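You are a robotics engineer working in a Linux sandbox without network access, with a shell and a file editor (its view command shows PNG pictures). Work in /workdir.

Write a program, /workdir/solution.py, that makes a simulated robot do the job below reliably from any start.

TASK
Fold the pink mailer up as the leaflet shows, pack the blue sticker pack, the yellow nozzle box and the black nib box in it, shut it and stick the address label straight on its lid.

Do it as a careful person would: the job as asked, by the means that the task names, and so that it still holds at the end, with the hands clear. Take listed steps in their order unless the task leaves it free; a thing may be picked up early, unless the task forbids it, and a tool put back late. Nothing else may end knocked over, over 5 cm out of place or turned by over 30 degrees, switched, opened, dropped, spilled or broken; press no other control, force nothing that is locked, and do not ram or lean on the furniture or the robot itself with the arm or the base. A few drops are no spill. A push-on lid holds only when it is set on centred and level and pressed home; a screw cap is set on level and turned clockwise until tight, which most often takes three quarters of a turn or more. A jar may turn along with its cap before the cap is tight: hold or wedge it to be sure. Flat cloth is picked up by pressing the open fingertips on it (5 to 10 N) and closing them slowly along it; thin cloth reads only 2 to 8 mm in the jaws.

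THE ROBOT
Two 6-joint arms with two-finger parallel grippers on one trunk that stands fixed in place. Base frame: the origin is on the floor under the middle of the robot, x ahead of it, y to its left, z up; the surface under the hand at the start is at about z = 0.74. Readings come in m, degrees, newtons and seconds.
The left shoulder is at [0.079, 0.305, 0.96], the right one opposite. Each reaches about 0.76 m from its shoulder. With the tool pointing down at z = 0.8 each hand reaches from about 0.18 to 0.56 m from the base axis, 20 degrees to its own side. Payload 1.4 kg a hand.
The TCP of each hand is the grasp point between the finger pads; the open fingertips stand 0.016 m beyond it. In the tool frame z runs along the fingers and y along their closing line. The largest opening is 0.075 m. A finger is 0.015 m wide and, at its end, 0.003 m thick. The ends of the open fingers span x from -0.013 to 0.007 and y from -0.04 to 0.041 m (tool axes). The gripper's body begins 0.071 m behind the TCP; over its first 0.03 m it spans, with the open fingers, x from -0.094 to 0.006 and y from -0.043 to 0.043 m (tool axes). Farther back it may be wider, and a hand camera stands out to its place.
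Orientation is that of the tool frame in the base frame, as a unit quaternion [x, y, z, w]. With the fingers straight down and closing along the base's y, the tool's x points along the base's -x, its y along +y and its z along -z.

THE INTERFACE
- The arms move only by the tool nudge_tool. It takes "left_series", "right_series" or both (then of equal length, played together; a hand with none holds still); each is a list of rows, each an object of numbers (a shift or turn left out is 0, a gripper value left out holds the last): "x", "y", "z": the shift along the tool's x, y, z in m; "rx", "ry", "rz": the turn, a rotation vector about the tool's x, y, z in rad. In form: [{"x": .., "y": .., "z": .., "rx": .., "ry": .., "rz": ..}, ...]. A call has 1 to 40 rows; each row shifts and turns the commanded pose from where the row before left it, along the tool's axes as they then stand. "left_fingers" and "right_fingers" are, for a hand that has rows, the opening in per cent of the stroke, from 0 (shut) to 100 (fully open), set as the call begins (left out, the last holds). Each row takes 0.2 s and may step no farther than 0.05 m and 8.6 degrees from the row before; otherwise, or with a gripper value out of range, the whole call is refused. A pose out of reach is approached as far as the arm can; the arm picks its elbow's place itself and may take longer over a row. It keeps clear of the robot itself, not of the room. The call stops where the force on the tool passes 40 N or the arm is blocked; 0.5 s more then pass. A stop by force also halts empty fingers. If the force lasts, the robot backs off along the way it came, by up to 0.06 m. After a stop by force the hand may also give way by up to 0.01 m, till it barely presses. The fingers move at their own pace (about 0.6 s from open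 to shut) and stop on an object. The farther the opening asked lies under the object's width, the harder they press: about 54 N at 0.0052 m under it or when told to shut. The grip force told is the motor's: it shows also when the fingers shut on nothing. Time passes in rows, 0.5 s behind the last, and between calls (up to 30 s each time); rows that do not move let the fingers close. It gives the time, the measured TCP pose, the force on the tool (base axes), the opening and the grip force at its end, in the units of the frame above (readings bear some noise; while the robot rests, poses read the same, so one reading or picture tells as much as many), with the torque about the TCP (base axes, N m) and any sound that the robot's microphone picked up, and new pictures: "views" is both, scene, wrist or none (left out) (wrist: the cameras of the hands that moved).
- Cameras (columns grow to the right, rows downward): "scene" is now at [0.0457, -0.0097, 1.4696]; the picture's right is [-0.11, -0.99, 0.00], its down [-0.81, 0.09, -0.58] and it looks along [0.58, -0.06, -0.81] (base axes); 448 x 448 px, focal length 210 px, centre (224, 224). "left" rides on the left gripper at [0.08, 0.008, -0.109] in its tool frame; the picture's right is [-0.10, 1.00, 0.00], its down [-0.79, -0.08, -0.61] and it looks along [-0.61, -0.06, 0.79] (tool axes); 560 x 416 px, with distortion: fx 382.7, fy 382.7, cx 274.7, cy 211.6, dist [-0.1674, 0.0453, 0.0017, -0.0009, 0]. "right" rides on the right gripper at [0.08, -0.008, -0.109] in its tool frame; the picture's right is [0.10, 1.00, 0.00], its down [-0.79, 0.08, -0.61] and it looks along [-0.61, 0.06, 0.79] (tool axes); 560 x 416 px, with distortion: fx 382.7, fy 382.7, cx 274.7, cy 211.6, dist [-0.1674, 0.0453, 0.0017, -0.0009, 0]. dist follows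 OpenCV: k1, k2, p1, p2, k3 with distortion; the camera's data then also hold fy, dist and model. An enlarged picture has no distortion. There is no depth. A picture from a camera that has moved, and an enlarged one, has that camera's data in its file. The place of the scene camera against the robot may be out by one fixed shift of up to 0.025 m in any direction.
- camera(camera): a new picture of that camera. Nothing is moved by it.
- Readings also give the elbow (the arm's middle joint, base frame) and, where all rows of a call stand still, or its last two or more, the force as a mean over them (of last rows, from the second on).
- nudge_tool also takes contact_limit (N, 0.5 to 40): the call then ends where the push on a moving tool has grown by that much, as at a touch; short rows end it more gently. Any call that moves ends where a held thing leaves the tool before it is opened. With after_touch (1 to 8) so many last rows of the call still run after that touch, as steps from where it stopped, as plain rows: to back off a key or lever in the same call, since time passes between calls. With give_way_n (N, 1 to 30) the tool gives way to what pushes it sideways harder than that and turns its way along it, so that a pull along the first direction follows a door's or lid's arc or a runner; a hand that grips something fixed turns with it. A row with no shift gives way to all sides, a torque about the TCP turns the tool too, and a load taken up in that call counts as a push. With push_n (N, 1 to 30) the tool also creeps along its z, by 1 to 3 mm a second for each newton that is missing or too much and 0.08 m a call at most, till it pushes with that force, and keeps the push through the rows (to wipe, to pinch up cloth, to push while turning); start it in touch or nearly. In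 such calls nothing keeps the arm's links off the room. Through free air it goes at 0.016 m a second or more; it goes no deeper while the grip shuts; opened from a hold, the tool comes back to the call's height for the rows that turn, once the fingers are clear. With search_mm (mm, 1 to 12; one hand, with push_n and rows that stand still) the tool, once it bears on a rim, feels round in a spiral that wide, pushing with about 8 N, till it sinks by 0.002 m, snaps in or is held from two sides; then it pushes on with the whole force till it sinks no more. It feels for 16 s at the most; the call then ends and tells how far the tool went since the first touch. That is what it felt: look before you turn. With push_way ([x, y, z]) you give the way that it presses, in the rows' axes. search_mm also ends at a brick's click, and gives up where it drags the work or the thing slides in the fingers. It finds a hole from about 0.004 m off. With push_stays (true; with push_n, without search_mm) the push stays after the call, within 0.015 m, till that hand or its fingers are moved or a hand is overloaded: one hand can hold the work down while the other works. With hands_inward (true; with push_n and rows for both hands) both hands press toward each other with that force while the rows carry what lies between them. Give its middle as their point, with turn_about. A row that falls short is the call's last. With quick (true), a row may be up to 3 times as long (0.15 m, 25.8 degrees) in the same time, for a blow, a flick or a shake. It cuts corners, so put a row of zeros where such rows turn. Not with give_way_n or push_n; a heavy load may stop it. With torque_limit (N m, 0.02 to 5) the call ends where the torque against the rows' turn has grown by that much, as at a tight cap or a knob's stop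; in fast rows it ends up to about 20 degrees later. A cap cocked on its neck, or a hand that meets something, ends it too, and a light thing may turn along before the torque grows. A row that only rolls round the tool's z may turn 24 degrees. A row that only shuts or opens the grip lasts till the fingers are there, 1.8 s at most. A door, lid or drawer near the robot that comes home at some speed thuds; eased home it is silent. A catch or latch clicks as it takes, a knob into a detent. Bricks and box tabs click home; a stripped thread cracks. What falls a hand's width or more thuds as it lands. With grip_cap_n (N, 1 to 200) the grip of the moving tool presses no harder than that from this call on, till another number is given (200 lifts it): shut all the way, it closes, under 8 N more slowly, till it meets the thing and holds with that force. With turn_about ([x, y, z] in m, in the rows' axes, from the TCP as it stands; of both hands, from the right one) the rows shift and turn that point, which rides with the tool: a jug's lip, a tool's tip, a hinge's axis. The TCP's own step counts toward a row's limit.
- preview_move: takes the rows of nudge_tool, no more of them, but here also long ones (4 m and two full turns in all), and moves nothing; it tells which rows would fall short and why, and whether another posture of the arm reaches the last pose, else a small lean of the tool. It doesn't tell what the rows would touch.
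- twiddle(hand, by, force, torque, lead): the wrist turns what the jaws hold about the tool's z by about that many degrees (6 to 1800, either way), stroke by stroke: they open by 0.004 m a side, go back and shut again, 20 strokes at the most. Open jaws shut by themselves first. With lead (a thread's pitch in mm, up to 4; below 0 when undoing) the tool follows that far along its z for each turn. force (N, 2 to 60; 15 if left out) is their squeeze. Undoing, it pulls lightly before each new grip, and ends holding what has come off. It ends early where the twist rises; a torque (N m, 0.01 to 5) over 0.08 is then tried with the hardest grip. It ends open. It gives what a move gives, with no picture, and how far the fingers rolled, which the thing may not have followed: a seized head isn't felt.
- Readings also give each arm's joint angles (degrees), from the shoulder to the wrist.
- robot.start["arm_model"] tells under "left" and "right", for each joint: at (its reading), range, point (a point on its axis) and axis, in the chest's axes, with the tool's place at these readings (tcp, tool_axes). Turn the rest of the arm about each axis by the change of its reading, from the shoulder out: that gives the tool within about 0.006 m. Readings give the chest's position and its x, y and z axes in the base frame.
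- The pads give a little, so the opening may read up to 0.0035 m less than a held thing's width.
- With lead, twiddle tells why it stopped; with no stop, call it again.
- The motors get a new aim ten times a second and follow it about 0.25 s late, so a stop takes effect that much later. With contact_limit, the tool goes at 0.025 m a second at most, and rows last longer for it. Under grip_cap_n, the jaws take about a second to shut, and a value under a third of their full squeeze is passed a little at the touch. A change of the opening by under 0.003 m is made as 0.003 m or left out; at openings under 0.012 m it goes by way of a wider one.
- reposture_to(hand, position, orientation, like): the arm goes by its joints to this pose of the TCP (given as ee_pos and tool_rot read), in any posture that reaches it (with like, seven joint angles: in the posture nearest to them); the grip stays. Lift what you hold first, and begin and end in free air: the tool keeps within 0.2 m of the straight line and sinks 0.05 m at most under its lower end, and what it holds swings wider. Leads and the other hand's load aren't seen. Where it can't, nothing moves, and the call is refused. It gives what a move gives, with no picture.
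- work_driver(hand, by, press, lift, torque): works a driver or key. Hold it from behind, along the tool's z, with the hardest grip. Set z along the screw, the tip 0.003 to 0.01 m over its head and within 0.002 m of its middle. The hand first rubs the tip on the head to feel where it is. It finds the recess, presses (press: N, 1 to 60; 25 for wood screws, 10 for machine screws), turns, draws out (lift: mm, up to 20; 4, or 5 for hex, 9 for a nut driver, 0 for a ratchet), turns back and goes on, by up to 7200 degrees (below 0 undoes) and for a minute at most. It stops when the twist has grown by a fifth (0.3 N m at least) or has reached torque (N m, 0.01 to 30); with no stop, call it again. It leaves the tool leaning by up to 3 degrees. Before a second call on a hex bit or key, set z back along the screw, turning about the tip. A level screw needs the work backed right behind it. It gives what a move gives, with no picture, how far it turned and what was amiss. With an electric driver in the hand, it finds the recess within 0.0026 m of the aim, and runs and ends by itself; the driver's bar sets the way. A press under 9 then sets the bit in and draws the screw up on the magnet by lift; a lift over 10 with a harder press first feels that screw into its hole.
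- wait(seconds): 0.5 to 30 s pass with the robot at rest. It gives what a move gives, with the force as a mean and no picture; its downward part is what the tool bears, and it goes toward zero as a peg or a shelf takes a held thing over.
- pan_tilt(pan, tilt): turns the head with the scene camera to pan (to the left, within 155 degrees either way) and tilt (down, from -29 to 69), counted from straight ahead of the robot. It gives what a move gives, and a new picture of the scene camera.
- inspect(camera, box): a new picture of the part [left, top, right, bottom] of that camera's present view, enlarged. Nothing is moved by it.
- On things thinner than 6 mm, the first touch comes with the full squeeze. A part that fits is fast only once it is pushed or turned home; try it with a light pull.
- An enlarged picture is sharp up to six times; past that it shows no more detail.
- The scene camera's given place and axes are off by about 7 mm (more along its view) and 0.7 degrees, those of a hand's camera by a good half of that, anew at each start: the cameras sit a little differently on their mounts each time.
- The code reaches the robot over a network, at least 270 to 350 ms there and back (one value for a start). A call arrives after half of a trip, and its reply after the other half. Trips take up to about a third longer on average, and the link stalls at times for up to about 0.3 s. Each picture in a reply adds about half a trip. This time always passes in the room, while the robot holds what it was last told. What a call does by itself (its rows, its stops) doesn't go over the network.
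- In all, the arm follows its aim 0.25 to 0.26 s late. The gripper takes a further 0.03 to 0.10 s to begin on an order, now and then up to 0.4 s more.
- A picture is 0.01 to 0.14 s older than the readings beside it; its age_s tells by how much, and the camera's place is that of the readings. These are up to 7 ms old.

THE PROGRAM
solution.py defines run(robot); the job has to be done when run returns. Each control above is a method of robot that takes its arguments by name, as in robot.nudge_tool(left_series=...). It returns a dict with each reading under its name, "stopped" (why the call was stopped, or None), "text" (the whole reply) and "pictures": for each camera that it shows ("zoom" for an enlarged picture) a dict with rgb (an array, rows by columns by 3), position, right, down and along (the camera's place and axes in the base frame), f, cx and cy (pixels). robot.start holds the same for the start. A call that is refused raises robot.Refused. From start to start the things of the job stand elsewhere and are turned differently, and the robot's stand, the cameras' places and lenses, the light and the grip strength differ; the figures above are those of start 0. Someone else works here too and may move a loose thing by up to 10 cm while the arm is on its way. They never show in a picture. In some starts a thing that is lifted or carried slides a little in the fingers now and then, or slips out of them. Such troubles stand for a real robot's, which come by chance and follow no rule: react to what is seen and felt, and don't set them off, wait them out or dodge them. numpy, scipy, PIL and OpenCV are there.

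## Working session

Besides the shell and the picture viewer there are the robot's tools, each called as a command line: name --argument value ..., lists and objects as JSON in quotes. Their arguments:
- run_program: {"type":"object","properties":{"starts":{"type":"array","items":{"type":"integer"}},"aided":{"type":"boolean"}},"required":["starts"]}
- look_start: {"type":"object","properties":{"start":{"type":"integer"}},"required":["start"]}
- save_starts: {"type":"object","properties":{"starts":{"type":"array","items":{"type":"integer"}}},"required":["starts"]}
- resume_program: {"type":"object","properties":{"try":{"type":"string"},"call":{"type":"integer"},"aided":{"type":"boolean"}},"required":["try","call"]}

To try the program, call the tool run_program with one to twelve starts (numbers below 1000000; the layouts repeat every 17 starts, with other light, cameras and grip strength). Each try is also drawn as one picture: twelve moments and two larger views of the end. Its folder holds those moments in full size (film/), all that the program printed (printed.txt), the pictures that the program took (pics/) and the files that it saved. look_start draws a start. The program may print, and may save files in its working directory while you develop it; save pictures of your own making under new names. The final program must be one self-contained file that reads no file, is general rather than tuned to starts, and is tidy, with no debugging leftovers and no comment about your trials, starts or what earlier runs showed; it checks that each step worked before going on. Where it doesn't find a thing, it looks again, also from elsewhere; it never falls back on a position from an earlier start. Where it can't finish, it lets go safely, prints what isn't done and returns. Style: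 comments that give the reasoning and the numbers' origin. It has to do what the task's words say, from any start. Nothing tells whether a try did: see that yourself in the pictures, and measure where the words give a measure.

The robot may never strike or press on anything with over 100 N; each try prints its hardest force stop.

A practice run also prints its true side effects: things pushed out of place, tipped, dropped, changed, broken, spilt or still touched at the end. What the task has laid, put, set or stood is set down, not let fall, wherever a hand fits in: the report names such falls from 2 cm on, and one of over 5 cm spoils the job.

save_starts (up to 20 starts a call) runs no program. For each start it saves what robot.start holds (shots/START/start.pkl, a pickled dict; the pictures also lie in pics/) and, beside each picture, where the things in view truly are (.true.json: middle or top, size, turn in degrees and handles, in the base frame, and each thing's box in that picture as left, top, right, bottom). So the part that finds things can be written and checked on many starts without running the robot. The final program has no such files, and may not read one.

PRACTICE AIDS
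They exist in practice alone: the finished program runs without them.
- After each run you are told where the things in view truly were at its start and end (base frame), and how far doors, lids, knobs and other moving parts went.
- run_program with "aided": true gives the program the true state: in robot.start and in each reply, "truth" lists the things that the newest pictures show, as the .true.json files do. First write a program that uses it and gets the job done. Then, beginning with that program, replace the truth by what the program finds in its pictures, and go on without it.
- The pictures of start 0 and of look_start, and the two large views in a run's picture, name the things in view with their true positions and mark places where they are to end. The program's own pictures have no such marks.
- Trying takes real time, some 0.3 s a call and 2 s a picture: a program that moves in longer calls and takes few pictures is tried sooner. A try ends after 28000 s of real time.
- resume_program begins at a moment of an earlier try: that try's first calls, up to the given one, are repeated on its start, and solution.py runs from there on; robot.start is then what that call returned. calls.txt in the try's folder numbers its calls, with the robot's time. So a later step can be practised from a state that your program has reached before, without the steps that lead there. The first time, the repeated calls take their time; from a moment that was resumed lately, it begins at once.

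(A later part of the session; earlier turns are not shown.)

```bash
cd /workdir && cat src/a_motion.py src/b_mailer.py
```

```text
import numpy as np
import cv2
from scipy.ndimage import map_coordinates
from scipy.optimize import least_squares
from scipy.spatial.transform import Rotation

# All lengths are in mm, angles in degrees and forces in N. The world frame is the base frame
# lowered to the table top. The box frame has its origin under the middle of the mailer's floor,
# U to the right along the front wall, V toward the lid and Z up.
U, V, Z = np.eye(3)
ZERO = np.zeros(3)
TABLE = np.array([0.0, 0.0, 740.0])
LEFT, RIGHT = -1, 1                     # a side is the sign of its U coordinate
NAME = {LEFT: "left", RIGHT: "right"}
TIP = np.array([0.0, 0.0, 16.0])        # the fingertips in the tool frame
OPEN = 75.0


class Failed(Exception):
    """A step did not work and cannot be mended."""


def vec(*values):
    return np.array(values, float)


def sin(angle):
    return np.sin(np.radians(angle))


def cos(angle):
    return np.cos(np.radians(angle))


def wrap(angle, period=360.0):
    return (angle + period / 2) % period - period / 2


def cross(a, b):
    """The cross product along the last axis, several times quicker than numpy's for small arrays."""
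    return a[..., [1, 2, 0]] * b[..., [2, 0, 1]] - a[..., [2, 0, 1]] * b[..., [1, 2, 0]]


def spin(rotvec):
    """The matrix of a rotation vector in radians."""
    return cv2.Rodrigues(np.asarray(rotvec, float))[0]


def turn(axis, angle):
    return spin(np.radians(angle) * np.asarray(axis, float) / np.linalg.norm(axis))


def unspin(matrix):
    return Rotation.from_matrix(matrix).as_rotvec()


def tool(camera, *leans):
    """Fingers down with the hand camera toward `camera`; each (way, angle) tips the wrist that way."""
    rot = np.column_stack([camera, cross(-Z, camera), -Z])
    for way, angle in leans:
        rot = turn(cross(Z, way), angle) @ rot
    return rot


def finger(rot, way, gap):
    """The inner edge, in the tool frame, of the tip of the finger that lies toward `way`."""
    return TIP + np.sign(rot[:, 1] @ way) * gap / 2 * V


class Frame:
    """A place and a turn on the table. Yaw 0 is square to the robot, with V pointing ahead."""

    def __init__(self, x, y, yaw):
        self.origin, self.yaw = vec(x, y, 0), yaw
        self.rot = turn(Z, yaw - 90)

    def world(self, points):
        return np.asarray(points) @ self.rot.T + self.origin

    def local(self, points):
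        return (np.asarray(points) - self.origin) @ self.rot

    def pose(self, place, rot, force=ZERO, point=TIP):
        return Pose(self.world(place), self.rot @ rot, self.rot @ force, point)


class Pose:
    """The tool's `point` at `place`, turned by `rot` and pushing with `force`, in the world frame."""

    def __init__(self, place, rot, force=ZERO, point=TIP):
        self.place, self.rot, self.force, self.point = place, rot, force, point

    def at(self, point):
        return self.place + self.rot @ (point - self.point)

    def moved(self, shift=ZERO, force=ZERO):
        return Pose(self.place + shift, self.rot, force, self.point)

    def toward(self, other, share):
        start = self.at(other.point)
        return Pose(start + share * (other.place - start),
                    spin(share * unspin(other.rot @ self.rot.T)) @ self.rot,
                    self.force + share * (other.force - self.force), other.point)


class Arm:
    """One arm: its kinematics, how it truly stands against its readings, and its last command."""

    JOINTS = [0, 1, 3, 4, 5, 6]         # the third of the seven listed joints is fixed
    # N mm per radian, measured by pressing on the table. Commanding the deflection that a force
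    # causes lets a soft arm push with a known force and keep its fingertip in place.
    STIFFNESS = 1000 * vec(270, 430, 270, 18, 18, 11)

    def __init__(self, start, side):
        self.name = NAME[side]
        model = start["arm_model"][self.name]
        chest, axes = 1000 * np.array(start["chest position"]) - TABLE, np.array(start["chest axes"])
        self.home = np.radians(model["at"])[self.JOINTS]
        self.low, self.high = np.radians(model["range"])[self.JOINTS].T
        self.points = 1000 * np.array(model["point"])[self.JOINTS] @ axes + chest
        self.axes = np.array(model["axis"])[self.JOINTS] @ axes
        self.axes /= np.linalg.norm(self.axes, axis=1, keepdims=True)
        self.tcp = 1000 * np.array(model["tcp"]) @ axes + chest
        self.rot = spin(unspin((np.array(model["tool_axes"]) @ axes).T))
        self.offsets = np.zeros(6)      # true joint angles less the read ones
        self.shift = np.zeros(3)        # true place of the shoulder less the modelled one
        self.mount = np.zeros(6)        # the hand camera's error on its mount: shift, rotation vector
        self.longer = 0.0               # how much lower the fingertips touch than the camera showed
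        self.read(start)
        self.rebase()

    def read(self, reply):
        self.joints = np.radians(reply[self.name + "_joint angles"])[self.JOINTS]
        self.reading = (1000 * np.array(reply[self.name + "_ee_pos"]) - TABLE,
                        Rotation.from_quat(reply[self.name + "_tool_rot"]).as_matrix())
        self.gap = 1000 * reply[self.name + "_finger_gap"]
        self.force = np.array(reply[self.name + "_force"])

    def rebase(self):
        """After a stop the robot's command is the pose that it has reached."""
        self.command, self.aim, self.seed = self.reading, self.here(), self.joints + self.offsets

    def chain(self, joints):
        """The TCP, the tool's rotation, and a point and the axis of each joint."""
        rot, shift, points, axes = np.eye(3), ZERO, np.empty((6, 3)), np.empty((6, 3))
        for i in range(6):
            points[i], axes[i] = rot @ self.points[i] + shift, rot @ self.axes[i]
            step = spin(axes[i] * (joints[i] - self.home[i]))
            rot, shift = step @ rot, step @ (shift - points[i]) + points[i]
        return rot @ self.tcp + shift, rot @ self.rot, points, axes

    def true_pose(self, joints, reading):
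        """The read pose, corrected by what the joint offsets do to the model."""
        place, rot = self.chain(joints)[:2]
        true_place, true_rot = self.chain(joints + self.offsets)[:2]
        return reading[0] + true_place - place + self.shift, true_rot @ rot.T @ reading[1]

    def here(self, point=TIP):
        place, rot = self.true_pose(self.joints, self.reading)
        return Pose(place + rot @ point, rot, ZERO, point)

    def lengthen(self, error):
        self.longer, self.shift = self.longer + error, self.shift - error * Z
        self.aim = self.aim.moved(-error * Z, self.aim.force)

    def solve(self, pose, seed=None, margin=1.0):
        """True joint angles for a pose, `margin` degrees inside their limits, and the miss in mm."""
        joints = self.seed if seed is None else seed
        target, room = pose.at(ZERO) - self.shift, np.radians(margin)
        for _ in range(40):
            place, rot, points, axes = self.chain(joints)
            error = np.r_[target - place, 200 * unspin(pose.rot @ rot.T)]
            if np.linalg.norm(error) < 0.02:
                break
            jacobian = np.r_[cross(axes, place - points).T, 200 * axes.T]
            step = jacobian.T @ np.linalg.solve(jacobian @ jacobian.T + 50 * np.eye(6), error)
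            joints = np.clip(joints + step / max(1, np.abs(step).max() / 0.4),
                             self.low + self.offsets + room, self.high + self.offsets - room)
        return joints, np.linalg.norm(error)

    def order(self, pose):
        """The pose to command, in the robot's own terms, so that the tool truly gets to `pose`."""
        self.seed, self.miss = self.solve(pose)
        if self.miss > 1:               # at a joint's limit the search can stray; start it afresh
            self.seed, self.miss = min((self.seed, self.miss), self.solve(pose, self.home), key=lambda found: found[1])
        points, axes = self.chain(self.seed)[2:]
        bend = cross(axes, pose.place - self.shift - points) @ pose.force / self.STIFFNESS
        return self.chain(np.clip(self.seed - self.offsets + bend, self.low + 0.01, self.high - 0.01))[:2]


class Rig:
    """Both arms and the cameras, moved through lists of poses."""

    def __init__(self, robot):
        self.robot = robot
        self.arm = {side: Arm(robot.start, side) for side in NAME}
        self.reply = robot.start
        self.heard = ""
        self.slack = {}                 # holds that a stop has undone, to be taken up with the next move

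    def take(self, reply):
        self.reply = reply
        self.heard += reply["text"]
        for arm in self.arm.values():
            arm.read(reply)
        return reply

    def rows(self, ways, step):
        """Commands for each hand along its way; the hands reach their n-th poses together."""
        commands = {side: [self.arm[side].command] for side in ways}
        for i in range(max(map(len, ways.values()))):
            legs = {side: (self.arm[side].aim, way[min(i, len(way) - 1)]) for side, way in ways.items()}
            count = 1
            for a, b in legs.values():
                length = max(np.linalg.norm(b.at(p) - a.at(p)) for p in (ZERO, b.point))
                angle = np.degrees(np.linalg.norm(unspin(b.rot @ a.rot.T)))
                # Forces are ramped by 5 N a row, so that the arm does not ring.
                count = max(count, length / step, angle / 7.5, np.linalg.norm(b.force - a.force) / 5)
            count = int(np.ceil(count - 1e-6))
            for k in range(1, count + 1):
                for side, (a, b) in legs.items():
                    commands[side].append(self.arm[side].order(a.toward(b, k / count)))
                    self.arm[side].aim = b
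        rows = {side: [] for side in ways}
        for k in range(len(commands[side]) - 1):
            legs = {side: (*c[k], c[k + 1][0] - c[k][0], unspin(c[k][1].T @ c[k + 1][1]))
                    for side, c in commands.items()}
            # A row may step 50 mm and 8.6 degrees (0.15 rad) at most.
            parts = int(max(max(np.linalg.norm(d) / 49, np.linalg.norm(w) / 0.147)
                            for _, _, d, w in legs.values())) + 1
            for side, (_, rot, shift, twist) in legs.items():
                for j in range(parts):
                    local = (rot @ spin(twist * j / parts)).T @ shift / 1000
                    rows[side].append(np.r_[local, twist] / parts)
        return rows

    def go(self, ways, step=45.0, gaps=None, hold=0, views=None, **options):
        """Move along `ways` (side: a pose or a list of them) at `step` mm a row, then rest `hold` rows.

        `gaps` (side: opening) are set as the move begins. Returns whether the move ran to its end.
        """
        moving = list(ways)
        ways = {side: way if isinstance(way, list) else [way] for side, way in {**self.slack, **ways}.items()}
        self.slack = {}
        rows = {side: r + [np.zeros(6)] * hold for side, r in self.rows(ways, step).items()}
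        total = len(next(iter(rows.values())))
        for first in range(0, total, 40):
            call = dict(options, views=views) if views and first + 40 >= total else dict(options)
            for side, series in rows.items():
                arm, series = self.arm[side], series[first:first + 40]
                call[arm.name + "_series"] = [dict(zip(("x", "y", "z", "rx", "ry", "rz"), map(float, row)))
                                              for row in series]
                if gaps and side in gaps:
                    call[arm.name + "_fingers"] = float(np.clip(100 * gaps[side] / OPEN, 0, 100))
                for row in series:
                    place, rot = arm.command
                    arm.command = place + rot @ (1000 * row[:3]), rot @ spin(row[3:])
            reply = self.take(self.robot.nudge_tool(**call))
            short = [side for side in NAME if reply["stopped"] or NAME[side] + " hand out of reach" in reply["text"]]
            for side in short:
                if side not in moving and self.arm[side].aim.force.any():
                    self.slack[side] = self.arm[side].aim
                self.arm[side].rebase()
            if short:
                return False
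        return True

    def move(self, side, way, step=45.0, gap=None, **options):
        return self.go({side: way}, step, None if gap is None else {side: gap}, **options)

    def grip(self, side, gap, hold=3, **options):
        """Set the opening without moving. Returns the opening reached."""
        self.move(side, self.arm[side].aim, gap=gap, hold=hold, **options)
        return self.arm[side].gap


# The blank's die line, measured in pictures: for each panel its parent, its crease (a point and the
# way in which the panel runs out from it) and its outline. Side panels are given for the right side.
CARD = 3.0
MIDDLE_PANELS = {
    "floor": (None, None, None, [(-103, -64), (103, -64), (103, 64), (-103, 64)]),
    "front": ("floor", (0, -64), (0, -1), [(-100, -135), (100, -135), (100, -64), (-100, -64)]),
    "back": ("floor", (0, 64), (0, 1), [(-100, 64), (100, 64), (100, 135), (-100, 135)]),
    "lid": ("back", (0, 135), (0, 1), [(-92.5, 135), (92.5, 135), (92.5, 260), (-92.5, 260)]),
    "tuck": ("lid", (0, 260), (0, 1), [(-87.7, 260), (87.7, 260), (87.7, 305.5), (82, 319.6), (67.7, 325.5),
                                       (-67.7, 325.5), (-82, 319.6), (-87.7, 305.5)]),
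}
SIDE_PANELS = {
    "front ear": ("front", (100, 0), (1, 0), [(100, -134), (135, -131), (159.5, -117), (159.5, -66), (100, -66)]),
    "back ear": ("back", (100, 0), (1, 0), [(100, 66), (159.5, 66), (159.5, 117), (135, 131), (100, 134)]),
    "outer": ("floor", (103, 0), (1, 0), [(103, -65), (174.3, -65), (174.3, 65), (103, 65)]),
    "top": ("outer", (174.3, 0), (1, 0), [(174.3, -61), (181, -61), (181, 61), (174.3, 61)]),
    "inner": ("top", (181, 0), (1, 0), [(181, -61), (249.4, -58), (249.4, 58), (181, 61)]),
    "wing": ("lid", (92.5, 0), (1, 0), [(92.5, 136), (112, 141), (130, 154), (144, 171), (154.5, 190),
                                        (154.5, 232), (92.5, 253)]),
}


def panel_table():
    """Panels by name, or by (name, side): parent, crease point, crease axis, outline."""
    table = {}
    for side, panels in ((None, MIDDLE_PANELS), (LEFT, SIDE_PANELS), (RIGHT, SIDE_PANELS)):
        mirror = vec(side or 1, 1, 1)
        for name, (parent, point, way, outline) in panels.items():
            corners = np.column_stack([outline, np.zeros(len(outline))]) * mirror
            crease = (vec(*point, CARD / 2) * mirror, cross(vec(*way, 0) * mirror, Z)) if parent else (None, None)
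            table[(name, side) if side else name] = ((parent, side) if parent in SIDE_PANELS else parent,
                                                     *crease, corners[::side or 1])
    return table


PANELS = panel_table()


def fold(angles):
    """Rotation and shift of each panel in the box frame when the creases stand at `angles`."""
    placed = {"floor": (np.eye(3), ZERO)}
    for key, (parent, point, axis, _) in PANELS.items():
        if parent:
            rot, shift = placed[parent]
            bend = turn(axis, angles.get(key, 0.0))
            placed[key] = rot @ bend, shift + rot @ (point - bend @ point)
    return placed


def slabs(angles):
    """The corners of each panel's two faces in the box frame."""
    return {key: np.r_[PANELS[key][3], PANELS[key][3] + CARD * Z] @ rot.T + shift
            for key, (rot, shift) in fold(angles).items()}
```

```bash
cd /workdir && cat src/d_hands.py src/e_seeing.py src/f_fold.py
```

```text
class Hands:
    """Moves that all steps share. Places are in the box frame."""

    def at(self, place, rot, force=ZERO, point=TIP):
        return self.box.pose(vec(*place), rot, force, point)

    def felt(self, side):
        """Where the point that the hand was last aimed by has got to."""
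        arm = self.rig.arm[side]
        return self.box.local(arm.here(arm.aim.point).place)

    def way_to(self, side, pose, height):
        """Straight up to `height`, across and down to `pose`."""
        now = self.rig.arm[side].aim
        rise = [p.moved(max(0.0, height - p.at(TIP)[2]) * Z) for p in (now, pose)]
        return rise + [pose]

    def hop(self, poses, height, gaps=None, **options):
        return self.rig.go({side: self.way_to(side, pose, height) for side, pose in poses.items()},
                           gaps=gaps, **options)

    def unload(self, side):
        """End a push before the hand leaves, or its sprung-back arm would drag the card."""
        return self.rig.move(side, self.rig.arm[side].aim.moved())

    def take_stand(self, side, pose, place, rot, force, height):
        """This hand goes to `pose`; the other holds the card down at `place` with its shut fingertips."""
        work, hold = self.way_to(side, pose, height), self.way_to(-side, self.at((*place, 14), rot), height)
        # The working hand makes room before the other comes in.
        self.rig.go({side: work, -side: hold[:1] + hold}, gaps={side: WIDE, -side: 0})
        self.st('hop') #dbg
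        self.press(-side, place, rot, force)

    def press(self, side, place, rot, force):
        self.rig.move(side, [self.at((*place, 8), rot), self.at((*place, CARD), rot, -5 * Z)], 6, hold=1)
        self.rig.move(side, self.at((*place, self.felt(side)[2]), rot, (4 - force) * Z))


class Seeing(Hands):
    """Finding the mailer, and keeping track of it."""

    def hand_views(self):
        return [HandView(self.rig.reply["pictures"][arm.name], arm)
                for arm in self.rig.arm.values() if arm.name in self.rig.reply["pictures"]]

    def scene_view(self, points=None):
        """The head camera's picture, enlarged around `points`, and corrected once the camera is calibrated."""
        if points is None:
            view = View(self.rig.robot.camera(camera="scene")["pictures"]["scene"])
        else:
            pixels = self.scene.project(points)[0]
            middle, half = (pixels.min(0) + pixels.max(0)) / 2, max(38, np.ptp(pixels, axis=0).max() / 2 + 4)
            size = np.array(self.scene.light.shape[::-1] * 2)
            window = np.r_[middle - half, middle + half].clip(0, size).astype(int).tolist()
            view = View(self.rig.robot.inspect(camera="scene", box=window)["pictures"]["zoom"])
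        view.shift_by(self.scene_error, view.place)
        return view

    def park(self):
        """Both hands up and out to the sides, where they hide nothing from the head camera."""
        self.rig.go({s: self.way_to(s, Pose(vec(250, -s * 440, 240), tool(-U)), 200) for s in NAME},
                    gaps={LEFT: OPEN, RIGHT: OPEN})

    def find_mailer(self):
        self.scene_error = np.zeros(6)
        self.park()
        self.scene = self.scene_view()
        self.box = find_blank(self.scene)
        if self.box is None:
            raise Failed("the flat mailer is not to be seen")

    def calibrate_arms(self):
        """Picture the blank from postures like those of the work to come, and fit the arms' errors."""
        stand = Frame(np.clip(self.box.origin[0], 350, 400), np.clip(self.box.origin[1], -90, 90), 0)
        views = []
        for u, v, z, swing, forward, outward in ((130, 70, 170, 0, 5, 10), (110, 110, 130, 0, 35, 12), (140, -20, 125, 0, 0, 28),
                                                 (100, 20, 150, 45, 18, 18), (90, -20, 125, 90, 5, 30), (105, -40, 190, 80, 12, 12)):
            poses = {s: stand.pose(vec(s * u, v, z), tool(turn(Z, s * swing) @ -V, (-V, forward), (s * U, outward)))
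                     for s in NAME}
            self.rig.go(poses, hold=2, views="wrist")
            if MOCK: self.st('view') #dbg
            if MOCK: continue #dbg
            views += self.hand_views()
        if MOCK: return #dbg
        self.box, errors = calibrate(list(self.rig.arm.values()), views, self.box)
        print('cal', np.array([e for _, e in errors]), *[f'\n  {np.degrees(a.offsets)} {a.shift} {a.mount[:3]}' for a in self.rig.arm.values()]) #dbg
        for arm in self.rig.arm.values():
            arm.aim, arm.seed = arm.here(), arm.joints + arm.offsets
        blank = Mailer(self.box, {})
        start, place, rot = match_outline(blank, [self.scene], 50, 3), self.scene.place, self.scene.rot
        self.scene.shift_by(np.r_[self.box.origin - start.box.origin, ZERO], place)
        fit_mailer(blank, [self.scene], (15, 0.012), reach=(12, 8, 6, 6), backed_too=False)
        self.scene_error = np.r_[self.scene.place - place, unspin(self.scene.rot @ rot.T)]


WIDE = 64.0                             # the opening at which one finger works and the other is clear


class Folding(Seeing):
    """Steps 2 to 5 of the leaflet."""

    def lift_edge(self, side, edge, inward, length, rot, top=60):
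        """Raise a flat flap by friction: a fingertip is pushed against its edge and led along its arc."""
        arm, edge, point = self.rig.arm[side], vec(*edge, 0), finger(rot, -inward, WIDE)

        def at(place, force=ZERO):
            return self.at(place, rot, force, point)

        def arc(angle):
            radial, up = cos(angle) * inward - sin(angle) * Z, sin(angle) * inward + cos(angle) * Z
            return at(start + length * (inward - radial), min(8, 4 + 1.5 * angle) * radial + min(angle / 5, 2) * up)
        for clearance in (6, 8, 4.5, 10):
            clear = edge - clearance * inward
            self.rig.move(side, [at(clear + 25 * Z), at(clear + 8 * Z)], 25, gap=WIDE, hold=1)
            aim = clear + (clear + 8 * Z - self.felt(side))
            self.rig.move(side, at(aim, -8 * Z), 3, hold=1)
            self.st('touch', side) #dbg
            # The rubber tip sticks to the table till its load is nearly gone. Eased off by half a
            # millimetre a row it then slides into the edge; any faster and it shoots over the card.
            start = aim + self.felt(side)[2] * Z + clearance * inward
            rises = [*np.arange(0, 3.5, 0.5), 3.6, 4.4, 6, 8.5, 12, 17, 22]
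            self.rig.move(side, [at(start, 4 * inward - 4 * Z)] + [arc(np.degrees(rise / length)) for rise in rises])
            self.st('22', side, -side) #dbg
            # A tip that has slipped off springs inward by the 17 mm or so that the push bends the arm.
            lifted = (self.felt(side) - edge) @ inward < 13
            if lifted:
                self.rig.move(side, [arc(a) for a in range(26, top + 1, 6)])
                self.st('top', side, -side) #dbg
            self.rig.move(side, [arm.aim.moved(force=arm.aim.force / 3), arm.aim.moved(self.box.rot @ (8 * Z - 30 * inward))], 12)
            if lifted:
                return
        raise Failed("a flap does not lift off the table")

    def fold_flat(self, side, crease, inward, length, rot, hold, start=28, push=0.0, end=180):
        """Push a flap that rests at `start` over until it lies on the card: only then does it rest upright."""
        crease, radius, point = vec(*crease, CARD), length - 20, finger(rot, -inward, WIDE)
        deep = min(15, length * sin(start) + 1)

        def at(place, force=ZERO):
            return self.at(crease + place, rot, force, point)

        def on_edge(angle, force):
            return at((length * sin(angle) - deep) * Z - length * cos(angle) * inward, force * inward)

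        def on_face(angle, force=0.0):
            return at(radius * (sin(angle) * Z - cos(angle) * inward), force * (sin(angle) * inward + cos(angle) * Z))
        # The tip rises with the flap's edge at first: sliding up the pad it would lock by friction.
        self.rig.move(side, [at(height * Z - (length + 9) * inward) for height in (45, 4 if push == 0 else 0)], 25, gap=WIDE)
        self.rig.move(side, [at(on_edge(start, 0).place[2] * Z - CARD * Z - (length * cos(start) - 2) * inward), on_edge(start + 1, push * 0.6)]
                      + [on_edge(a, push) for a in np.linspace(start + 5, 45, 4)], 8)
        self.st('45', side, -side) #dbg
        self.rig.move(side, [on_edge(a, push * share) for a, share in ((56, 0.9), (67, 0.75), (78, 0.65))], 10)
        self.st('78', side, -side) #dbg
        self.rig.move(side, [on_face(a, 0.7 * push) for a in range(92, 130, 12)], 10)
        self.st('128', side, -side) #dbg
        flat = [on_face(a) for a in range(140, 170, 12)] + [at(radius * inward + 3 * Z, -8 * Z)]
        self.rig.move(side, flat if end == 180 else on_face(end, 0.7 * push), 10, hold=hold)
        self.st('flat', side, -side) #dbg
        self.rig.move(side, [on_face(a) for a in (min(150, end), 120, 90)] + [at(height * Z - 25 * inward) for height in (radius, 95)], 25)
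        self.st('rest', side) #dbg

    def slide_blank(self, target):
        """Two fingertips on the side walls slide and turn the blank."""
        way = turn(Z, -wrap(self.box.yaw - target.yaw) / 2) @ U
        rot = {s: target.rot @ tool(-V, (s * U, 12), (-V, 8)) for s in NAME}
        frames = [Frame(*(self.box.origin + k * (target.origin - self.box.origin))[:2],
                        self.box.yaw + k * wrap(target.yaw - self.box.yaw)) for k in np.linspace(0, 1.2, 7)]
        spots = {s: [f.world(s * 140 * way + CARD * Z) for f in frames] for s in NAME}
        self.hop({s: Pose(p[0] + 10 * Z, rot[s]) for s, p in spots.items()}, 110, {LEFT: 0, RIGHT: 0})
        self.rig.go({s: [Pose(p[0], rot[s]), Pose(p[0], rot[s], -12 * Z)] for s, p in spots.items()}, 6, hold=1)
        if not self.touched:
            # Under this load the middle of the tips reads 2.3 mm over the table when they are on the card.
            for arm in self.rig.arm.values():
                arm.lengthen(np.clip(arm.here().place[2] - 2.3, -4, 4))
                print('longer', round(arm.longer, 1)) #dbg
            self.touched = True
        slip = {s: self.rig.arm[s].here().place - p[0] for s, p in spots.items()}
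        # The card slides on the table at a third of the load; the rubber tips hold three times that.
        pull = {s: 4 * (p[-1] - p[0]) / max(10, np.linalg.norm(p[-1] - p[0])) - 12 * Z for s, p in spots.items()}
        self.rig.go({s: [Pose(q, rot[s], pull[s]) for q in p[1:]] for s, p in spots.items()}, 15)
        aims = {s: p[-1] for s, p in spots.items()}
        for _ in range(2):
            lag = {s: (spots[s][-1] + slip[s] - self.rig.arm[s].here().place) * (U + V) for s in NAME}
            if max(map(np.linalg.norm, lag.values())) > 3:
                aims = {s: aims[s] + lag[s] for s in NAME}
                self.rig.go({s: Pose(aims[s], rot[s], pull[s]) for s in NAME}, 8)
        ends = {s: self.rig.arm[s].here().place * (U + V) + CARD * Z for s in NAME}
        self.rig.go({s: [Pose(p, rot[s], -12 * Z), Pose(p, rot[s]), Pose(p + 30 * Z, rot[s])] for s, p in ends.items()}, 12)
        self.box = target

    def square_blank(self):
        self.table_edge, target = (200, Frame(*MOCK_BOX, 0)) if MOCK else choose_place(self.scene, self.box)
        self.touched = False
        print('target', self.table_edge, target.origin, target.yaw) #dbg
        for _ in range(4):
            self.slide_blank(target)
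            self.st('dragged') #dbg
            self.relocate()
            miss = self.box.origin - target.origin
            if abs(miss[0]) < 6 and abs(miss[1]) < 10 and abs(self.box.yaw - target.yaw) < 3:
                return

    def crease_back_ear(self, side):
        out = side * U
        rot = tool(-V, (out, 8), (-V, 4))
        self.take_stand(side, self.at((side * 130, 92, 40), rot), (-side * 35, 45), tool(-V, (-out, 25), (-V, 10)), 22, 100)
        self.st('hold', -side) #dbg
        self.lift_edge(side, (side * 159.5, 92), -out, 60, rot)
        self.fold_flat(side, (side * 100, 92), -out, 60, tool(-V, (out, 22), (-V, 10)), 5)
        self.hint({('back ear', side): 95}) #dbg
        self.unload(-side)

    def pinch_front(self, side):
        """The front crease is too stiff for a push on the edge alone. So one fingertip stands on the crease,
        the other closes into the thumb notch, and the hand rolls over the first one."""
        arm, rot, far = self.rig.arm[side], tool(side * U, (-V, 2)), vec(0, -64, CARD)
        point = finger(rot, V, OPEN)
        self.hop({side: self.at(far + 8 * Z, rot, ZERO, point), -side: self.at((-side * 200, 0, 150), tool(-V, (-side * U, 15)))},
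                 60, {side: OPEN, -side: 0}, hold=1)
        aim = far + (far + 8 * Z - self.felt(side))
        # 20 N bends the wrist enough to level the two tips on table and card.
        self.rig.move(side, [self.at(aim, rot, ZERO, point), self.at(aim - 37 * V - 2 * Z, rot, -20 * Z)], 3, hold=1)
        self.st('press', side) #dbg
        pinched = self.rig.move(side, arm.aim, gap=0, hold=6, grip_cap_n=12) and arm.gap > 55
        self.st('shut', side) #dbg
        if pinched or MOCK:
            point = finger(rot, V, arm.gap if not MOCK else 62)
            pivot = self.box.local(arm.here(point).place)
            pinched = self.rig.move(side, [self.at(pivot, turn(-U, a) @ rot, -22 * Z, point)
                                           for a in (1, 2, 3, 4, 6, 8, 10, 12, 15, 18, 21, 25, 30, 35)], hold=8) and arm.gap > 52
            self.st('35', side) #dbg
        self.rig.move(side, arm.aim.moved(), gap=OPEN, hold=2)
        self.rig.move(side, arm.aim.moved(40 * Z))
        self.st('rest') #dbg
        return pinched or MOCK

    def fold_front(self, side):
        out = side * U
        for _ in range(3):
            pinched = self.pinch_front(side)
            self.relocate()
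            if pinched:
                break
        rot, hold, u = tool(out, (out, 31), (-V, 6)), tool(-V, (V, 3), (-out, 38)), side * 70
        self.take_stand(side, self.at((u, -111, 50), rot), (side * 3, 28), hold, 30, 60)
        self.st('hold', -side) #dbg
        self.hint({'front': 12}) #dbg
        holder = self.rig.arm[-side].aim
        self.rig.move(-side, holder.moved(force=holder.force - 4 * self.box.rot @ V))
        self.hint({'front': 90}) #dbg
        self.fold_flat(side, (u, -64), V, 71, rot, 30, 12, 8, 138)
        self.unload(-side)

    def sweep(self, side, crease, along, inward, rot, radius, gap, squeeze, hold):
        """Fold a flap flat in the air. It runs out `along` from the crease and is to turn `inward`."""
        point = finger(rot, inward, gap)
        arc = [self.at(crease + radius * (cos(a) * along + sin(a) * inward), rot, ZERO, point)
               for a in range(-50, 161, 15)]
        self.rig.move(side, arc, 12)
        self.st('swept', side, -side) #dbg
        self.rig.move(side, self.at(crease - radius * along + 2 * inward, rot), 5, gap=0, hold=hold, grip_cap_n=squeeze)
        self.st('clamped', side, -side) #dbg

    def fold_front_ear(self, side):
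        out = side * U
        rot, hold = tool(out, (out, 33)), tool(-out, (-out, 33))
        self.rig.go({-side: self.way_to(-side, self.at((-side * 68, -64, 50), hold), 110),
                     side: self.way_to(side, self.at((side * 123, -92, 42), rot, ZERO, finger(rot, V, 52)), 110)},
                    gaps={side: 52, -side: 50})
        self.rig.grip(-side, 0, grip_cap_n=40)
        self.st('wall held', -side) #dbg
        self.sweep(side, vec(side * 100, -64, 42), out, V, rot, 36, 52, 15, 10)
        self.rig.move(side, self.at((side * 64, -62, 42), rot), gap=52, hold=2)
        self.rig.move(side, [self.at((side * 64, -62, 100), rot)], 20)
        self.rig.grip(-side, 50)
        self.hint({('front ear', side): 95}) #dbg
        self.st('ear', side) #dbg

    def raise_side(self, side):
        out = side * U
        rot, hold = tool(-V, (out, 8)), tool(-V, (-V, 15), (-out, 18))
        self.take_stand(side, self.at((side * 220, 0, 40), rot), (-side * 12, -5), hold, 22, 130)
        self.st('hold', -side) #dbg
        self.lift_edge(side, (side * 249.4, 0), -out, 72, rot)
        self.rig.move(side, self.at((side * 262, 0, 95), rot), 25)
        self.rig.grip(side, 0)
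        self.rig.move(side, [self.at((side * 262, 0, 14), rot), self.at((side * 252, 0, 7), rot)], 25)
        rot = tool(-V, (out, 25))
        self.st('before', side) #dbg
        self.rig.move(side, [self.at((side * (103 + 118 * cos(a)), 0, 118 * sin(a)), tool(-V, (out, min(25, 8 + a / 2))))
                             for a in range(10, 61, 10)], 15)
        self.st(60, side, -side) #dbg
        self.rig.move(side, [self.at((side * (103 + 118 * cos(a)), 0, 118 * sin(a)), rot) for a in range(70, 101, 10)]
                      + [self.at((side * 62, 0, 100), rot)], 15)
        self.st(110, side, -side) #dbg
        self.rig.move(side, [self.at((side * 110, 0, 118), rot), self.at((side * 170, 0, 105), rot),
                             self.at((side * 200, 0, 105), rot), self.at((side * 200, 0, 160), rot)], 25)
        self.hint({('outer', side): 40, ('top', side): 10, ('inner', side): 35}) #dbg
        self.st('rest', side) #dbg
        self.unload(-side)

    def raise_back(self, side):
        """Swing the back wall upright by its ears, hand over hand. This hand ends up holding it."""
        crease = vec(0, 64, CARD / 2)

        def on_ear(hand, slant, angle, above=0.0):
            """The hand on its ear, leaning `slant` degrees less than the wall has turned."""
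            rot = tool(-V, (-V, angle - slant))
            return self.at(crease + turn(U, angle) @ vec(hand * 99, 38, 38) - above * rot[:, 2], rot)
        grips = ((side, -6, 0, 33), (-side, 19, 32, 57), (side, 44, 56, 90))
        self.hop({hand: on_ear(hand, slant, start, 45) for hand, slant, start, _ in grips[:2]}, 130, {LEFT: 36, RIGHT: 36})
        for i, (hand, slant, start, end) in enumerate(grips):
            self.rig.move(hand, [on_ear(hand, slant, start, 45), on_ear(hand, slant, start)], 20)
            self.rig.grip(hand, 0, grip_cap_n=200)
            self.st('ear held', hand) #dbg
            if i:
                self.rig.grip(-hand, 36)
                aside = on_ear(-hand, 30, 57, 60) if i == 1 else self.at((-hand * 170, 0, 130), tool(-V, (-V, 30), (-hand * U, 20)))
                self.rig.move(-hand, [on_ear(-hand, grips[i - 1][1], start, 40), aside], 25)
            self.hint({'back': (start + end) / 2}) if i == 9 else 0 #dbg
            self.rig.move(hand, [on_ear(hand, slant, a) for a in np.linspace(start, end, 6)[1:]])
            self.hint({'back': end}) #dbg
            self.st('swung', hand) #dbg
        self.rig.move(side, self.rig.arm[side].aim.moved(force=-16 * Z), hold=1)
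        self.st('held', side) #dbg

    def roll_side(self, side):
        out, v = side * U, -20

        def rot(tilt):
            return tool(-V, (-V, 23), (out, tilt))

        def inner(a, z, tilt, gap=70):
            return self.at((side * (103 - a), v, z), rot(tilt), ZERO, finger(rot(tilt), -out, gap))

        def outer(tilt, gap):
            return self.at((side * 104.5, v, 28), rot(tilt), ZERO, finger(rot(tilt), out, gap))
        self.hop({side: inner(-125, 75, 25)}, 120, {side: 70})
        self.st('ready', side, -side) #dbg
        self.hint({(k, side): 90 for k in ('outer', 'top', 'inner')}) #dbg
        self.rig.move(side, [inner(-45, 108, 35), inner(0, 118, 45), inner(25, 112, 45)], 15)
        self.st('up', side, -side) #dbg
        self.rig.move(side, [inner(42, 98, 45), inner(49, 78, 45)], 10)
        self.st('L', side, -side) #dbg
        self.shot('L') #dbg
        for tilt, gap in ((35, 62), (24, 46), (12, 27), (0, 12)):
            for _ in range(3):
                if self.rig.move(side, outer(tilt, gap), gap=gap, hold=2, grip_cap_n=15):
                    break
            self.st(tilt, side, -side) #dbg
        self.rig.grip(side, 0, hold=5, grip_cap_n=15)
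        self.st('squeezed', side, -side) #dbg
        for force, z, tilt in ((15, 18, 0), (200, 0, 0), (200, 0, -6), (24, 18, 0), (9, 18, 6)):
            if 'click' in self.rig.heard:
                break
            here = self.box.local(self.rig.arm[side].here().place)
            if z:
                here[2] = 42
                self.rig.move(side, self.at(here, rot(tilt)), 8, gap=17, hold=2)
            self.rig.grip(side, 0, hold=5, grip_cap_n=force)
            self.rig.move(side, self.at(here - z * Z, rot(tilt), -min(force, 12) * Z), 3, hold=5)
            self.st((force, z, tilt), side, -side) #dbg
        self.rig.heard = ''
        self.unload(side)
        self.shot('rolled') #dbg
```

```bash
cd /workdir && cat src/c_eyes.py
```

```text
# Pinkness is about 0.2 on the card, 0 on anything grey and -0.09 on the green table.
PINK, GREEN = 0.08, -0.03


class View:
    """A picture and the camera that took it. `rot` holds the picture's right, down and along."""

    def __init__(self, picture):
        self.lens = [picture["f"], picture.get("fy", picture["f"])], [picture["cx"] - 0.5, picture["cy"] - 0.5]
        self.dist = picture.get("dist", np.zeros(5))
        self.place = 1000 * np.array(picture["position"]) - TABLE
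        self.rot = spin(unspin(np.column_stack([picture[key] for key in ("right", "down", "along")])))
        self.rgb = cv2.GaussianBlur(picture["rgb"].astype(np.float32), (0, 0), 0.8)
        self.light = self.rgb.sum(2) + 30
        # The cameras squeeze highlights, which bleaches sunlit card; the logarithm undoes that.
        red, green, blue = -np.log(1 - self.rgb.transpose(2, 0, 1) / 262)
        self.pink = (red + blue - 2 * green) / (red + green + blue + 0.2)

    def shift_by(self, motion, pivot):
        """Correct the camera's place by a shift and a rotation vector about `pivot`."""
        rot = spin(motion[3:])
        self.place, self.rot = pivot + rot @ (self.place - pivot) + motion[:3], rot @ self.rot

    def project(self, points):
        """Pixels of world points, and whether they lie in the picture."""
        seen = (points - self.place) @ self.rot
        depth = np.maximum(seen[..., 2], 1.0)
        x, y = seen[..., 0] / depth, seen[..., 1] / depth
        k1, k2, p1, p2 = self.dist[:4]
        square = np.minimum(x * x + y * y, 2.0)
        radial = 1 + k1 * square + k2 * square * square
        pixels = np.stack([x * radial + 2 * p1 * x * y + p2 * (square + 2 * x * x),
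                           y * radial + 2 * p2 * x * y + p1 * (square + 2 * y * y)], -1) * self.lens[0] + self.lens[1]
        return pixels, (depth > 20) & (pixels > 4).all(-1) & (pixels < np.array(self.light.shape[::-1]) - 5).all(-1)

    @staticmethod
    def sample(image, pixels):
        return map_coordinates(image, [pixels[..., 1], pixels[..., 0]], order=1, mode="nearest")

    def plan(self, image, height, corner, size, scale):
        """`image` drawn on the level plane at `height`; rows run along x, columns along y, from `corner`."""
        x, y = np.meshgrid(*(c + np.arange(0, s, scale) for c, s in zip(corner, size)), indexing="ij")
        pixels, seen = self.project(np.stack([x, y, np.full(x.shape, height)], -1))
        pixels = np.where(seen[..., None], pixels, -9).astype(np.float32)
        return cv2.remap(image, pixels, None, cv2.INTER_LINEAR)


def edge_table(step=5.0):
    """Points along each panel's outline: panel, place, outward normal and the crease it lies on."""
    table = []
    for key, (_, _, _, outline) in PANELS.items():
        creases = {k: p[1:3] for k, p in PANELS.items() if p[0] and key in (k, p[0])}
        for a, b in zip(outline, np.roll(outline, -1, 0)):
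            length = np.linalg.norm(b - a)
            on = [k for k, (point, axis) in creases.items()
                  if max(np.linalg.norm(cross(p - point, axis)) for p in (a, b)) < 2]
            for t in np.arange(step / 2, length - 2, step):
                point = a + (b - a) * t / length
                if not (key == "front" and abs(point[0]) < 13):     # the thumb notch
                    table.append((key, point, cross((b - a) / length, Z), on[0] if on else None))
    return table


EDGES = edge_table()


def lineage(key):
    """The creases between the floor and a panel."""
    return [key] + lineage(PANELS[key][0]) if PANELS[key][0] else []


class Mailer:
    """The mailer as it stands: its frame and the angles of its creases."""

    def __init__(self, box, angles):
        self.box, self.angles = box, dict(angles)
        self.placed = {key: (box.rot @ rot, box.world(shift)) for key, (rot, shift) in fold(angles).items()}

    def hits(self, eye, points):
        """For the ray from `eye` through each point: how far away it first meets the card, in mm."""
        rays = (points - eye) / np.linalg.norm(points - eye, axis=-1, keepdims=True)
        nearest = np.full(len(points), np.inf)
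        for key, (rot, shift) in self.placed.items():
            start, ways, outline = (eye - shift) @ rot, rays @ rot, PANELS[key][3]
            reach = (CARD * (start[2] > 0) - start[2]) / np.where(abs(ways[:, 2]) < 1e-6, 1e-6, ways[:, 2])
            spots = start + reach[:, None] * ways
            inside = (cross(np.roll(outline, -1, 0) - outline, spots[:, None] - outline)[..., 2] >= 0).all(1)
            nearest = np.where(inside & (reach > 0), np.minimum(nearest, reach), nearest)
        return nearest

    def edges(self, view):
        """The edges that `view` sees: panels, places, pixels, outward normals, whether card lies behind."""
        keys, points, outward = [], [], []
        for key, point, normal, crease in EDGES:
            if crease is None or abs(self.angles.get(crease, 0)) > 30:
                rot, shift = self.placed[key]
                facing = (view.place - shift) @ rot[:, 2] > 0
                keys.append(key)
                points.append(rot @ (point + CARD * facing * Z) + shift)
                outward.append((rot @ normal, rot @ cross(Z, normal)))
        points, outward = np.array(points), np.array(outward)
        pixels, seen = view.project(points)
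        across, along = (view.project(points + outward[:, i])[0] - pixels for i in (0, 1))
        normals = along[:, ::-1] * [1, -1] / (np.linalg.norm(along, axis=1, keepdims=True) + 1e-9)
        slant = (across * normals).sum(1)
        normals *= np.sign(slant)[:, None]
        distance = np.linalg.norm(points - view.place, axis=1)
        # A panel seen nearly edge-on shows its cut edge instead of a face.
        seen &= abs(slant) > 0.2 * view.lens[0][0] / distance
        seen &= self.hits(view.place, points - 2 * outward[:, 0]) > distance - 8
        backed = np.isfinite(self.hits(view.place, points + 6 * outward[:, 0]))
        return [k for k, s in zip(keys, seen) if s], points[seen], pixels[seen], normals[seen], backed[seen]


def edge_offsets(view, pixels, normals, backed, reach):
    """How many pixels outside the expected edge the card ends, and where such an edge was found."""
    steps = np.arange(-reach - 5, reach + 5.1, 0.5)
    line = pixels[:, None] + normals[:, None] * steps[:, None]
    pink, light, red = (view.sample(image, line) for image in (view.pink, view.light, view.rgb[..., 0]))

    def at(profile, shift):
        return profile[:, 10 + 2 * shift:len(steps) - 10 + 2 * shift]
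    drop = (at(red, -1) - at(red, 1)) / (at(red, -3) + 20)
    # The hands are grey and dark: their outline in front of the card is no edge of the card.
    open_table = (at(pink, 5) < GREEN) | ((at(pink, 5) < PINK / 2) & (at(light, 5) > 0.6 * at(light, -3)))
    strength = (at(pink, -3) > PINK) * np.where(backed[:, None], abs(drop) * (at(pink, 3) > PINK), drop * open_table)
    best = (strength * (1 - 0.5 * abs(at(steps[None], 0)) / reach)).argmax(1).clip(1, strength.shape[1] - 2)
    before, peak, after = (strength[np.arange(len(best)), best + i] for i in (-1, 0, 1))
    fine = (0.25 * (after - before) / np.maximum(2 * peak - before - after, 1e-3)).clip(-0.5, 0.5)
    return steps[best + 10] + fine, peak > 0.05


def fit_mailer(mailer, views, slack, box_slack=0.0, creases=None, reach=(8, 5, 3, 2, 2), backed_too=True):
    """Fit the mailer's edges to those in `views`, searching `reach` mm to either side in each round.

    The slacks say how far the cameras (mm, rad), the box (mm) and the `creases` (degrees) may be off.
    Returns the fitted mailer, the last round's information matrix and the share of edges found.
    """
    creases = creases or {}
    names = list(creases)
    prior = np.r_[box_slack, box_slack, box_slack / 150, np.radians(list(creases.values())),
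                  np.tile(np.repeat(slack, 3), len(views))] + 1e-6
    total, first = np.zeros(len(prior)), 3 + len(names)
    for radius in reach:
        rows, offsets, owners, expected = [], [], [], []
        for i, view in enumerate(views):
            keys, points, pixels, normals, backed = mailer.edges(view)
            if not keys:
                continue
            grad = np.column_stack([((view.project(points + e)[0] - pixels) * normals).sum(1) for e in np.eye(3)])
            scale = np.linalg.norm(grad, axis=1)
            offset, found = edge_offsets(view, pixels, normals, backed, max(3.0, round(radius * np.median(scale))))
            found &= backed_too | ~backed
            row = np.zeros((len(keys), len(prior)))
            row[:, :2], row[:, 2] = grad[:, :2], cross(points - mailer.box.origin, grad)[:, 2]
            for j, name in enumerate(names):
                rot, shift = mailer.placed[name]
                moves = [name in lineage(key) for key in keys]
                row[:, 3 + j] = moves * (cross(points - rot @ PANELS[name][1] - shift, grad) @ rot @ PANELS[name][2])
            row[:, first + 6 * i:first + 6 * i + 6] = -np.c_[grad, cross(points - view.place, grad)]
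            rows.append((row / scale[:, None])[found])
            offsets.append((offset / scale)[found])
            owners += [key for key, f in zip(keys, found) if f]
            expected += keys
        if len(owners) < 12:
            return mailer, np.diag(prior ** -2), {}
        rows, offsets, step = np.concatenate(rows), np.concatenate(offsets), np.zeros(len(prior))
        # Cauchy weights, tightened step by step; neighbouring points share their error of about 1 mm.
        for width in np.geomspace(radius, max(0.5, radius / 5), 6):
            weights = 1 / (1 + ((offsets - rows @ step) / width) ** 2) / max(1.0, width) ** 2
            information = rows.T @ (weights[:, None] * rows) + np.diag(prior ** -2)
            step = np.linalg.solve(information, rows.T @ (weights * offsets) - total / prior ** 2)
        total += step
        turned = {name: mailer.angles.get(name, 0) + np.degrees(s) for name, s in zip(names, step[3:])}
        mailer = Mailer(Frame(*(mailer.box.origin[:2] + step[:2]), mailer.box.yaw + np.degrees(step[2])),
                        {**mailer.angles, **turned})
        for view, motion in zip(views, step[first:].reshape(-1, 6)):
            view.shift_by(motion, view.place)
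    fitting = [key for key, close in zip(owners, abs(offsets - rows @ step) < 1.5) if close]
    return mailer, information, {key: (fitting.count(key), expected.count(key)) for key in set(expected)}


def match_outline(mailer, views, shift, swing):
    """Slide (by up to `shift` mm) and turn the mailer till pink lies inside its outline and none outside."""
    spread = max(4.0, shift / 5)
    grid = np.stack(np.meshgrid(*[np.arange(-shift, shift + 1, spread)] * 2, [0.0]), -1).reshape(-1, 1, 3)
    turns = np.arange(-swing, swing + 0.1, min(swing, spread / 2.5))
    scores = np.zeros((len(turns), len(grid)))
    for view in views:
        _, points, _, normals, backed = mailer.edges(view)
        points, normals = points[~backed][::2] - mailer.box.origin, normals[~backed][::2]
        if len(points):
            margin = spread * view.lens[0][0] / np.linalg.norm(mailer.box.origin - view.place)
            colour = cv2.GaussianBlur(1.0 * (view.pink > PINK) - (view.pink < GREEN), (0, 0), margin / 2)
            for i, angle in enumerate(turns):
                pixels, seen = view.project(points @ turn(Z, angle).T + mailer.box.origin + grid)
                inner, outer = (view.sample(colour, pixels + s * margin * normals) for s in (-1, 1))
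                scores[i] += ((inner.clip(0) * (-outer).clip(0)) * seen).sum(1)
    i, j = np.unravel_index(scores.argmax(), scores.shape)
    return Mailer(Frame(*(mailer.box.origin + grid[j, 0])[:2], mailer.box.yaw + turns[i]), mailer.angles)


def find_blank(view):
    """The flat blank anywhere on the table, by laying its shape over a plan of the pink areas."""
    scale, corner = 5, (-150, -800)
    pink = view.plan(1.0 * (view.pink > PINK) - (view.pink < GREEN), CARD, corner, (1300, 1600), scale)
    best = (0.0, None)
    for yaw in range(-180, 180, 4):
        shape = np.zeros((141, 141), np.float32)
        for _, _, _, outline in PANELS.values():
            cv2.fillConvexPoly(shape, np.rint(Frame(0, 0, yaw).world(outline)[:, 1::-1] / scale + 70).astype(int), 1)
        shape = 2 * shape - cv2.dilate(shape, np.ones((9, 9)))
        score, (column, row) = cv2.minMaxLoc(cv2.matchTemplate(pink.astype(np.float32), shape, cv2.TM_CCORR))[1::2]
        if score > best[0]:
            best = score, Frame(corner[0] + scale * (row + 70), corner[1] + scale * (column + 70), yaw)
    # In full view the blank and the table around it score about 6000.
    return best[1] if best[0] > 2000 else None


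class HandView(View):
    """A hand camera's picture, placed by the arm's calibration instead of its bare readings."""

    def __init__(self, picture, arm):
        super().__init__(picture)
        self.arm, self.joints, self.reading, self.gap = arm, arm.joints, arm.reading, arm.gap
        self.on_tool = (self.place - arm.reading[0]) @ arm.reading[1], arm.reading[1].T @ self.rot
        self.seat()

    def seat(self):
        self.tool = place, rot = self.arm.true_pose(self.joints, self.reading)
        self.place = place + rot @ (self.on_tool[0] + self.arm.mount[:3]) + self.arm.longer * Z
        self.rot = rot @ spin(self.arm.mount[3:]) @ self.on_tool[1]

    def tips(self):
        """The pixels at which the front corners of the two fingertips should be."""
        corners = [TIP + vec(6, side * (self.gap / 2 + 1.5), 0) for side in NAME]
        return self.project(corners @ self.tool[1].T + self.tool[0])[0]


def seen_tips(views):
    """The apexes of the dark fingers in a hand's pictures; they stay put while the background changes."""
    light = np.percentile([view.light for view in views], 75, axis=0).astype(np.float32)
    found = []
    for left, top in (views[0].tips() - [26, 24]).astype(int):
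        window = cv2.resize(light[top:top + 64, left:left + 52], None, fx=4, fy=4, interpolation=cv2.INTER_CUBIC)
        dark = window < (np.percentile(window, 8) + np.median(window[:40])) / 2
        _, labels, stats, _ = cv2.connectedComponentsWithStats(dark.astype(np.uint8))
        label = 1 + stats[1:, 4].argmax()
        row = stats[label, 1]
        columns = np.nonzero(labels[min(row + 10, 255)] == label)[0]
        # 2.5 px under its apex a finger is 9 px wide; any other shape is something else.
        good = 28 <= len(columns) <= 44
        found.append((left + columns.mean() / 4 - 0.4, top + row / 4 - 0.5) if good else (np.nan, np.nan))
    return np.array(found)


def calibrate(arms, views, box):
    """Fit the arms' errors and the blank's frame to pictures of the flat blank and of the fingertips.

    Returns the frame and by how many mm each picture disagrees with the fitted model.
    """
    # The spreads of joint offsets, shoulder place and camera mount, and of the blank's first estimate.
    prior = np.r_[np.tile(np.r_[np.radians([1.5] * 3 + [3] * 3), [6.0] * 3, [3.0] * 3, [0.008] * 3], 2), 20, 20, 3]
    tips = {arm: seen_tips([view for view in views if view.arm is arm]) for arm in arms}
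    firsts = {view.arm: view for view in views}

    def apply(values):
        for arm, own in zip(arms, values[:30].reshape(2, 15)):
            arm.offsets, arm.shift, arm.mount = own[:6], own[6:9], own[9:]
        for view in views:
            view.seat()
        return Frame(*(box.origin[:2] + values[-3:-1]), box.yaw + values[-1])

    def errors(values):
        frame = apply(values)
        return [np.r_[frame.world(place) - view.place, unspin(frame.rot @ rot @ view.rot.T)]
                for view, place, rot, _ in measured]

    def residuals(values):
        poses = [whiten @ error for error, (*_, whiten) in zip(errors(values), measured)]
        fingers = [2 * np.nan_to_num(firsts[arm].tips() - tips[arm]).ravel() for arm in arms]
        return np.concatenate([*poses, *fingers, values / prior])

    values = np.zeros(len(prior))
    for first_round in (True, False, False):
        blank, measured = Mailer(apply(values), {}), []
        for view in views:
            start = match_outline(blank, [view], 55, 8) if first_round else blank
            slack, reach = ((15, 0.06), (14, 10, 6, 3, 2, 2)) if first_round else ((5, 0.02), (6, 4, 2, 2))
            _, information, share = fit_mailer(start, [view], slack, reach=reach, backed_too=False)
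            if sum(found for found, _ in share.values()) >= 40:
                # Edges are found to 0.3 mm, and the arm's model holds to about 0.7 mm and 0.15 degrees.
                spread = 0.1 * np.linalg.inv(information)[3:, 3:] + np.diag([0.7] * 3 + [0.0025] * 3) ** 2
                measured.append((view, start.box.local(view.place), start.box.rot.T @ view.rot,
                                 np.linalg.inv(np.linalg.cholesky(spread))))
        values = least_squares(residuals, values, x_scale=prior, loss="soft_l1" if first_round else "cauchy",
                               f_scale=3.0, max_nfev=12).x
    return apply(values), [(view, np.linalg.norm(error[:3])) for error, (view, *_) in zip(errors(values), measured)]


def choose_place(view, box):
    """The table's front edge, and the frame in which the blank and the hands have most room to work."""
    scale, corner = 3, vec(140, -650)
    pink, light = (view.plan(image, 0, corner, (750, 1300), scale) for image in (view.pink, view.light))
    free = cv2.morphologyEx(((pink < GREEN) | (pink > PINK)).astype(np.uint8), cv2.MORPH_OPEN, np.ones((5, 5)))
    edge = corner[0] + scale * np.median(free[:, 80:-80].argmax(0))
    for _, _, _, outline in PANELS.values():
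        cv2.fillConvexPoly(free, np.rint((box.world(outline)[:, 1::-1] - corner[::-1]) / scale).astype(int), 1)
    free[:int((edge - corner[0]) / scale) + 2] = 1
    taken = cv2.morphologyEx(1 - free, cv2.MORPH_OPEN, np.ones((7, 7)))
    # The dark feeder stands 75 mm high and is in the hands' way; the board of goods is low.
    tall = cv2.morphologyEx(taken * (light < 0.6 * np.median(light[pink < GREEN])), cv2.MORPH_OPEN, np.ones((13, 13)))
    rooms = [scale * (cv2.distanceTransform(1 - mask, cv2.DIST_L2, 3) - cv2.distanceTransform(mask, cv2.DIST_L2, 3))
             for mask in (taken, tall)]
    outline = np.array([point for _, point, _, crease in EDGES if crease is None][::4])
    hands = np.array([(s * u, v, 0) for s in NAME for u, v in ((290, -10), (295, 40), (295, 90), (215, 130), (215, 180))])
    tips = vec([-268, 0, 0], [268, 0, 0])
    # The hand that lifts the front wall has to stay 212 mm out, clear of the robot's mounting plate.
    # It needs table to stand on in front of the wall, or else the wall must overhang the table.
    depths = [x for x in range(366, 500, 4) if x - 135 > edge + 18 or edge - 42 < x - 135 < edge - 16]

    def cost(frame):
        total = 0.1 * (frame.origin[0] - 350) + (frame.origin[1] / 50) ** 2 + (frame.yaw / 3) ** 2
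        for points, room, wanted in ((outline, rooms[0], 15), (tips, rooms[0], 25), (hands, rooms[1], 30)):
            gaps = map_coordinates(room, ((frame.world(points)[:, :2] - corner) / scale).T, order=1, mode="nearest")
            total += (np.maximum(0, wanted - gaps).max() / 3) ** 2
        return total
    return edge, min((Frame(x, y, yaw) for x in depths for y in range(-170, 131, 6) for yaw in (-8, -4, 0, 4, 8)), key=cost)
```

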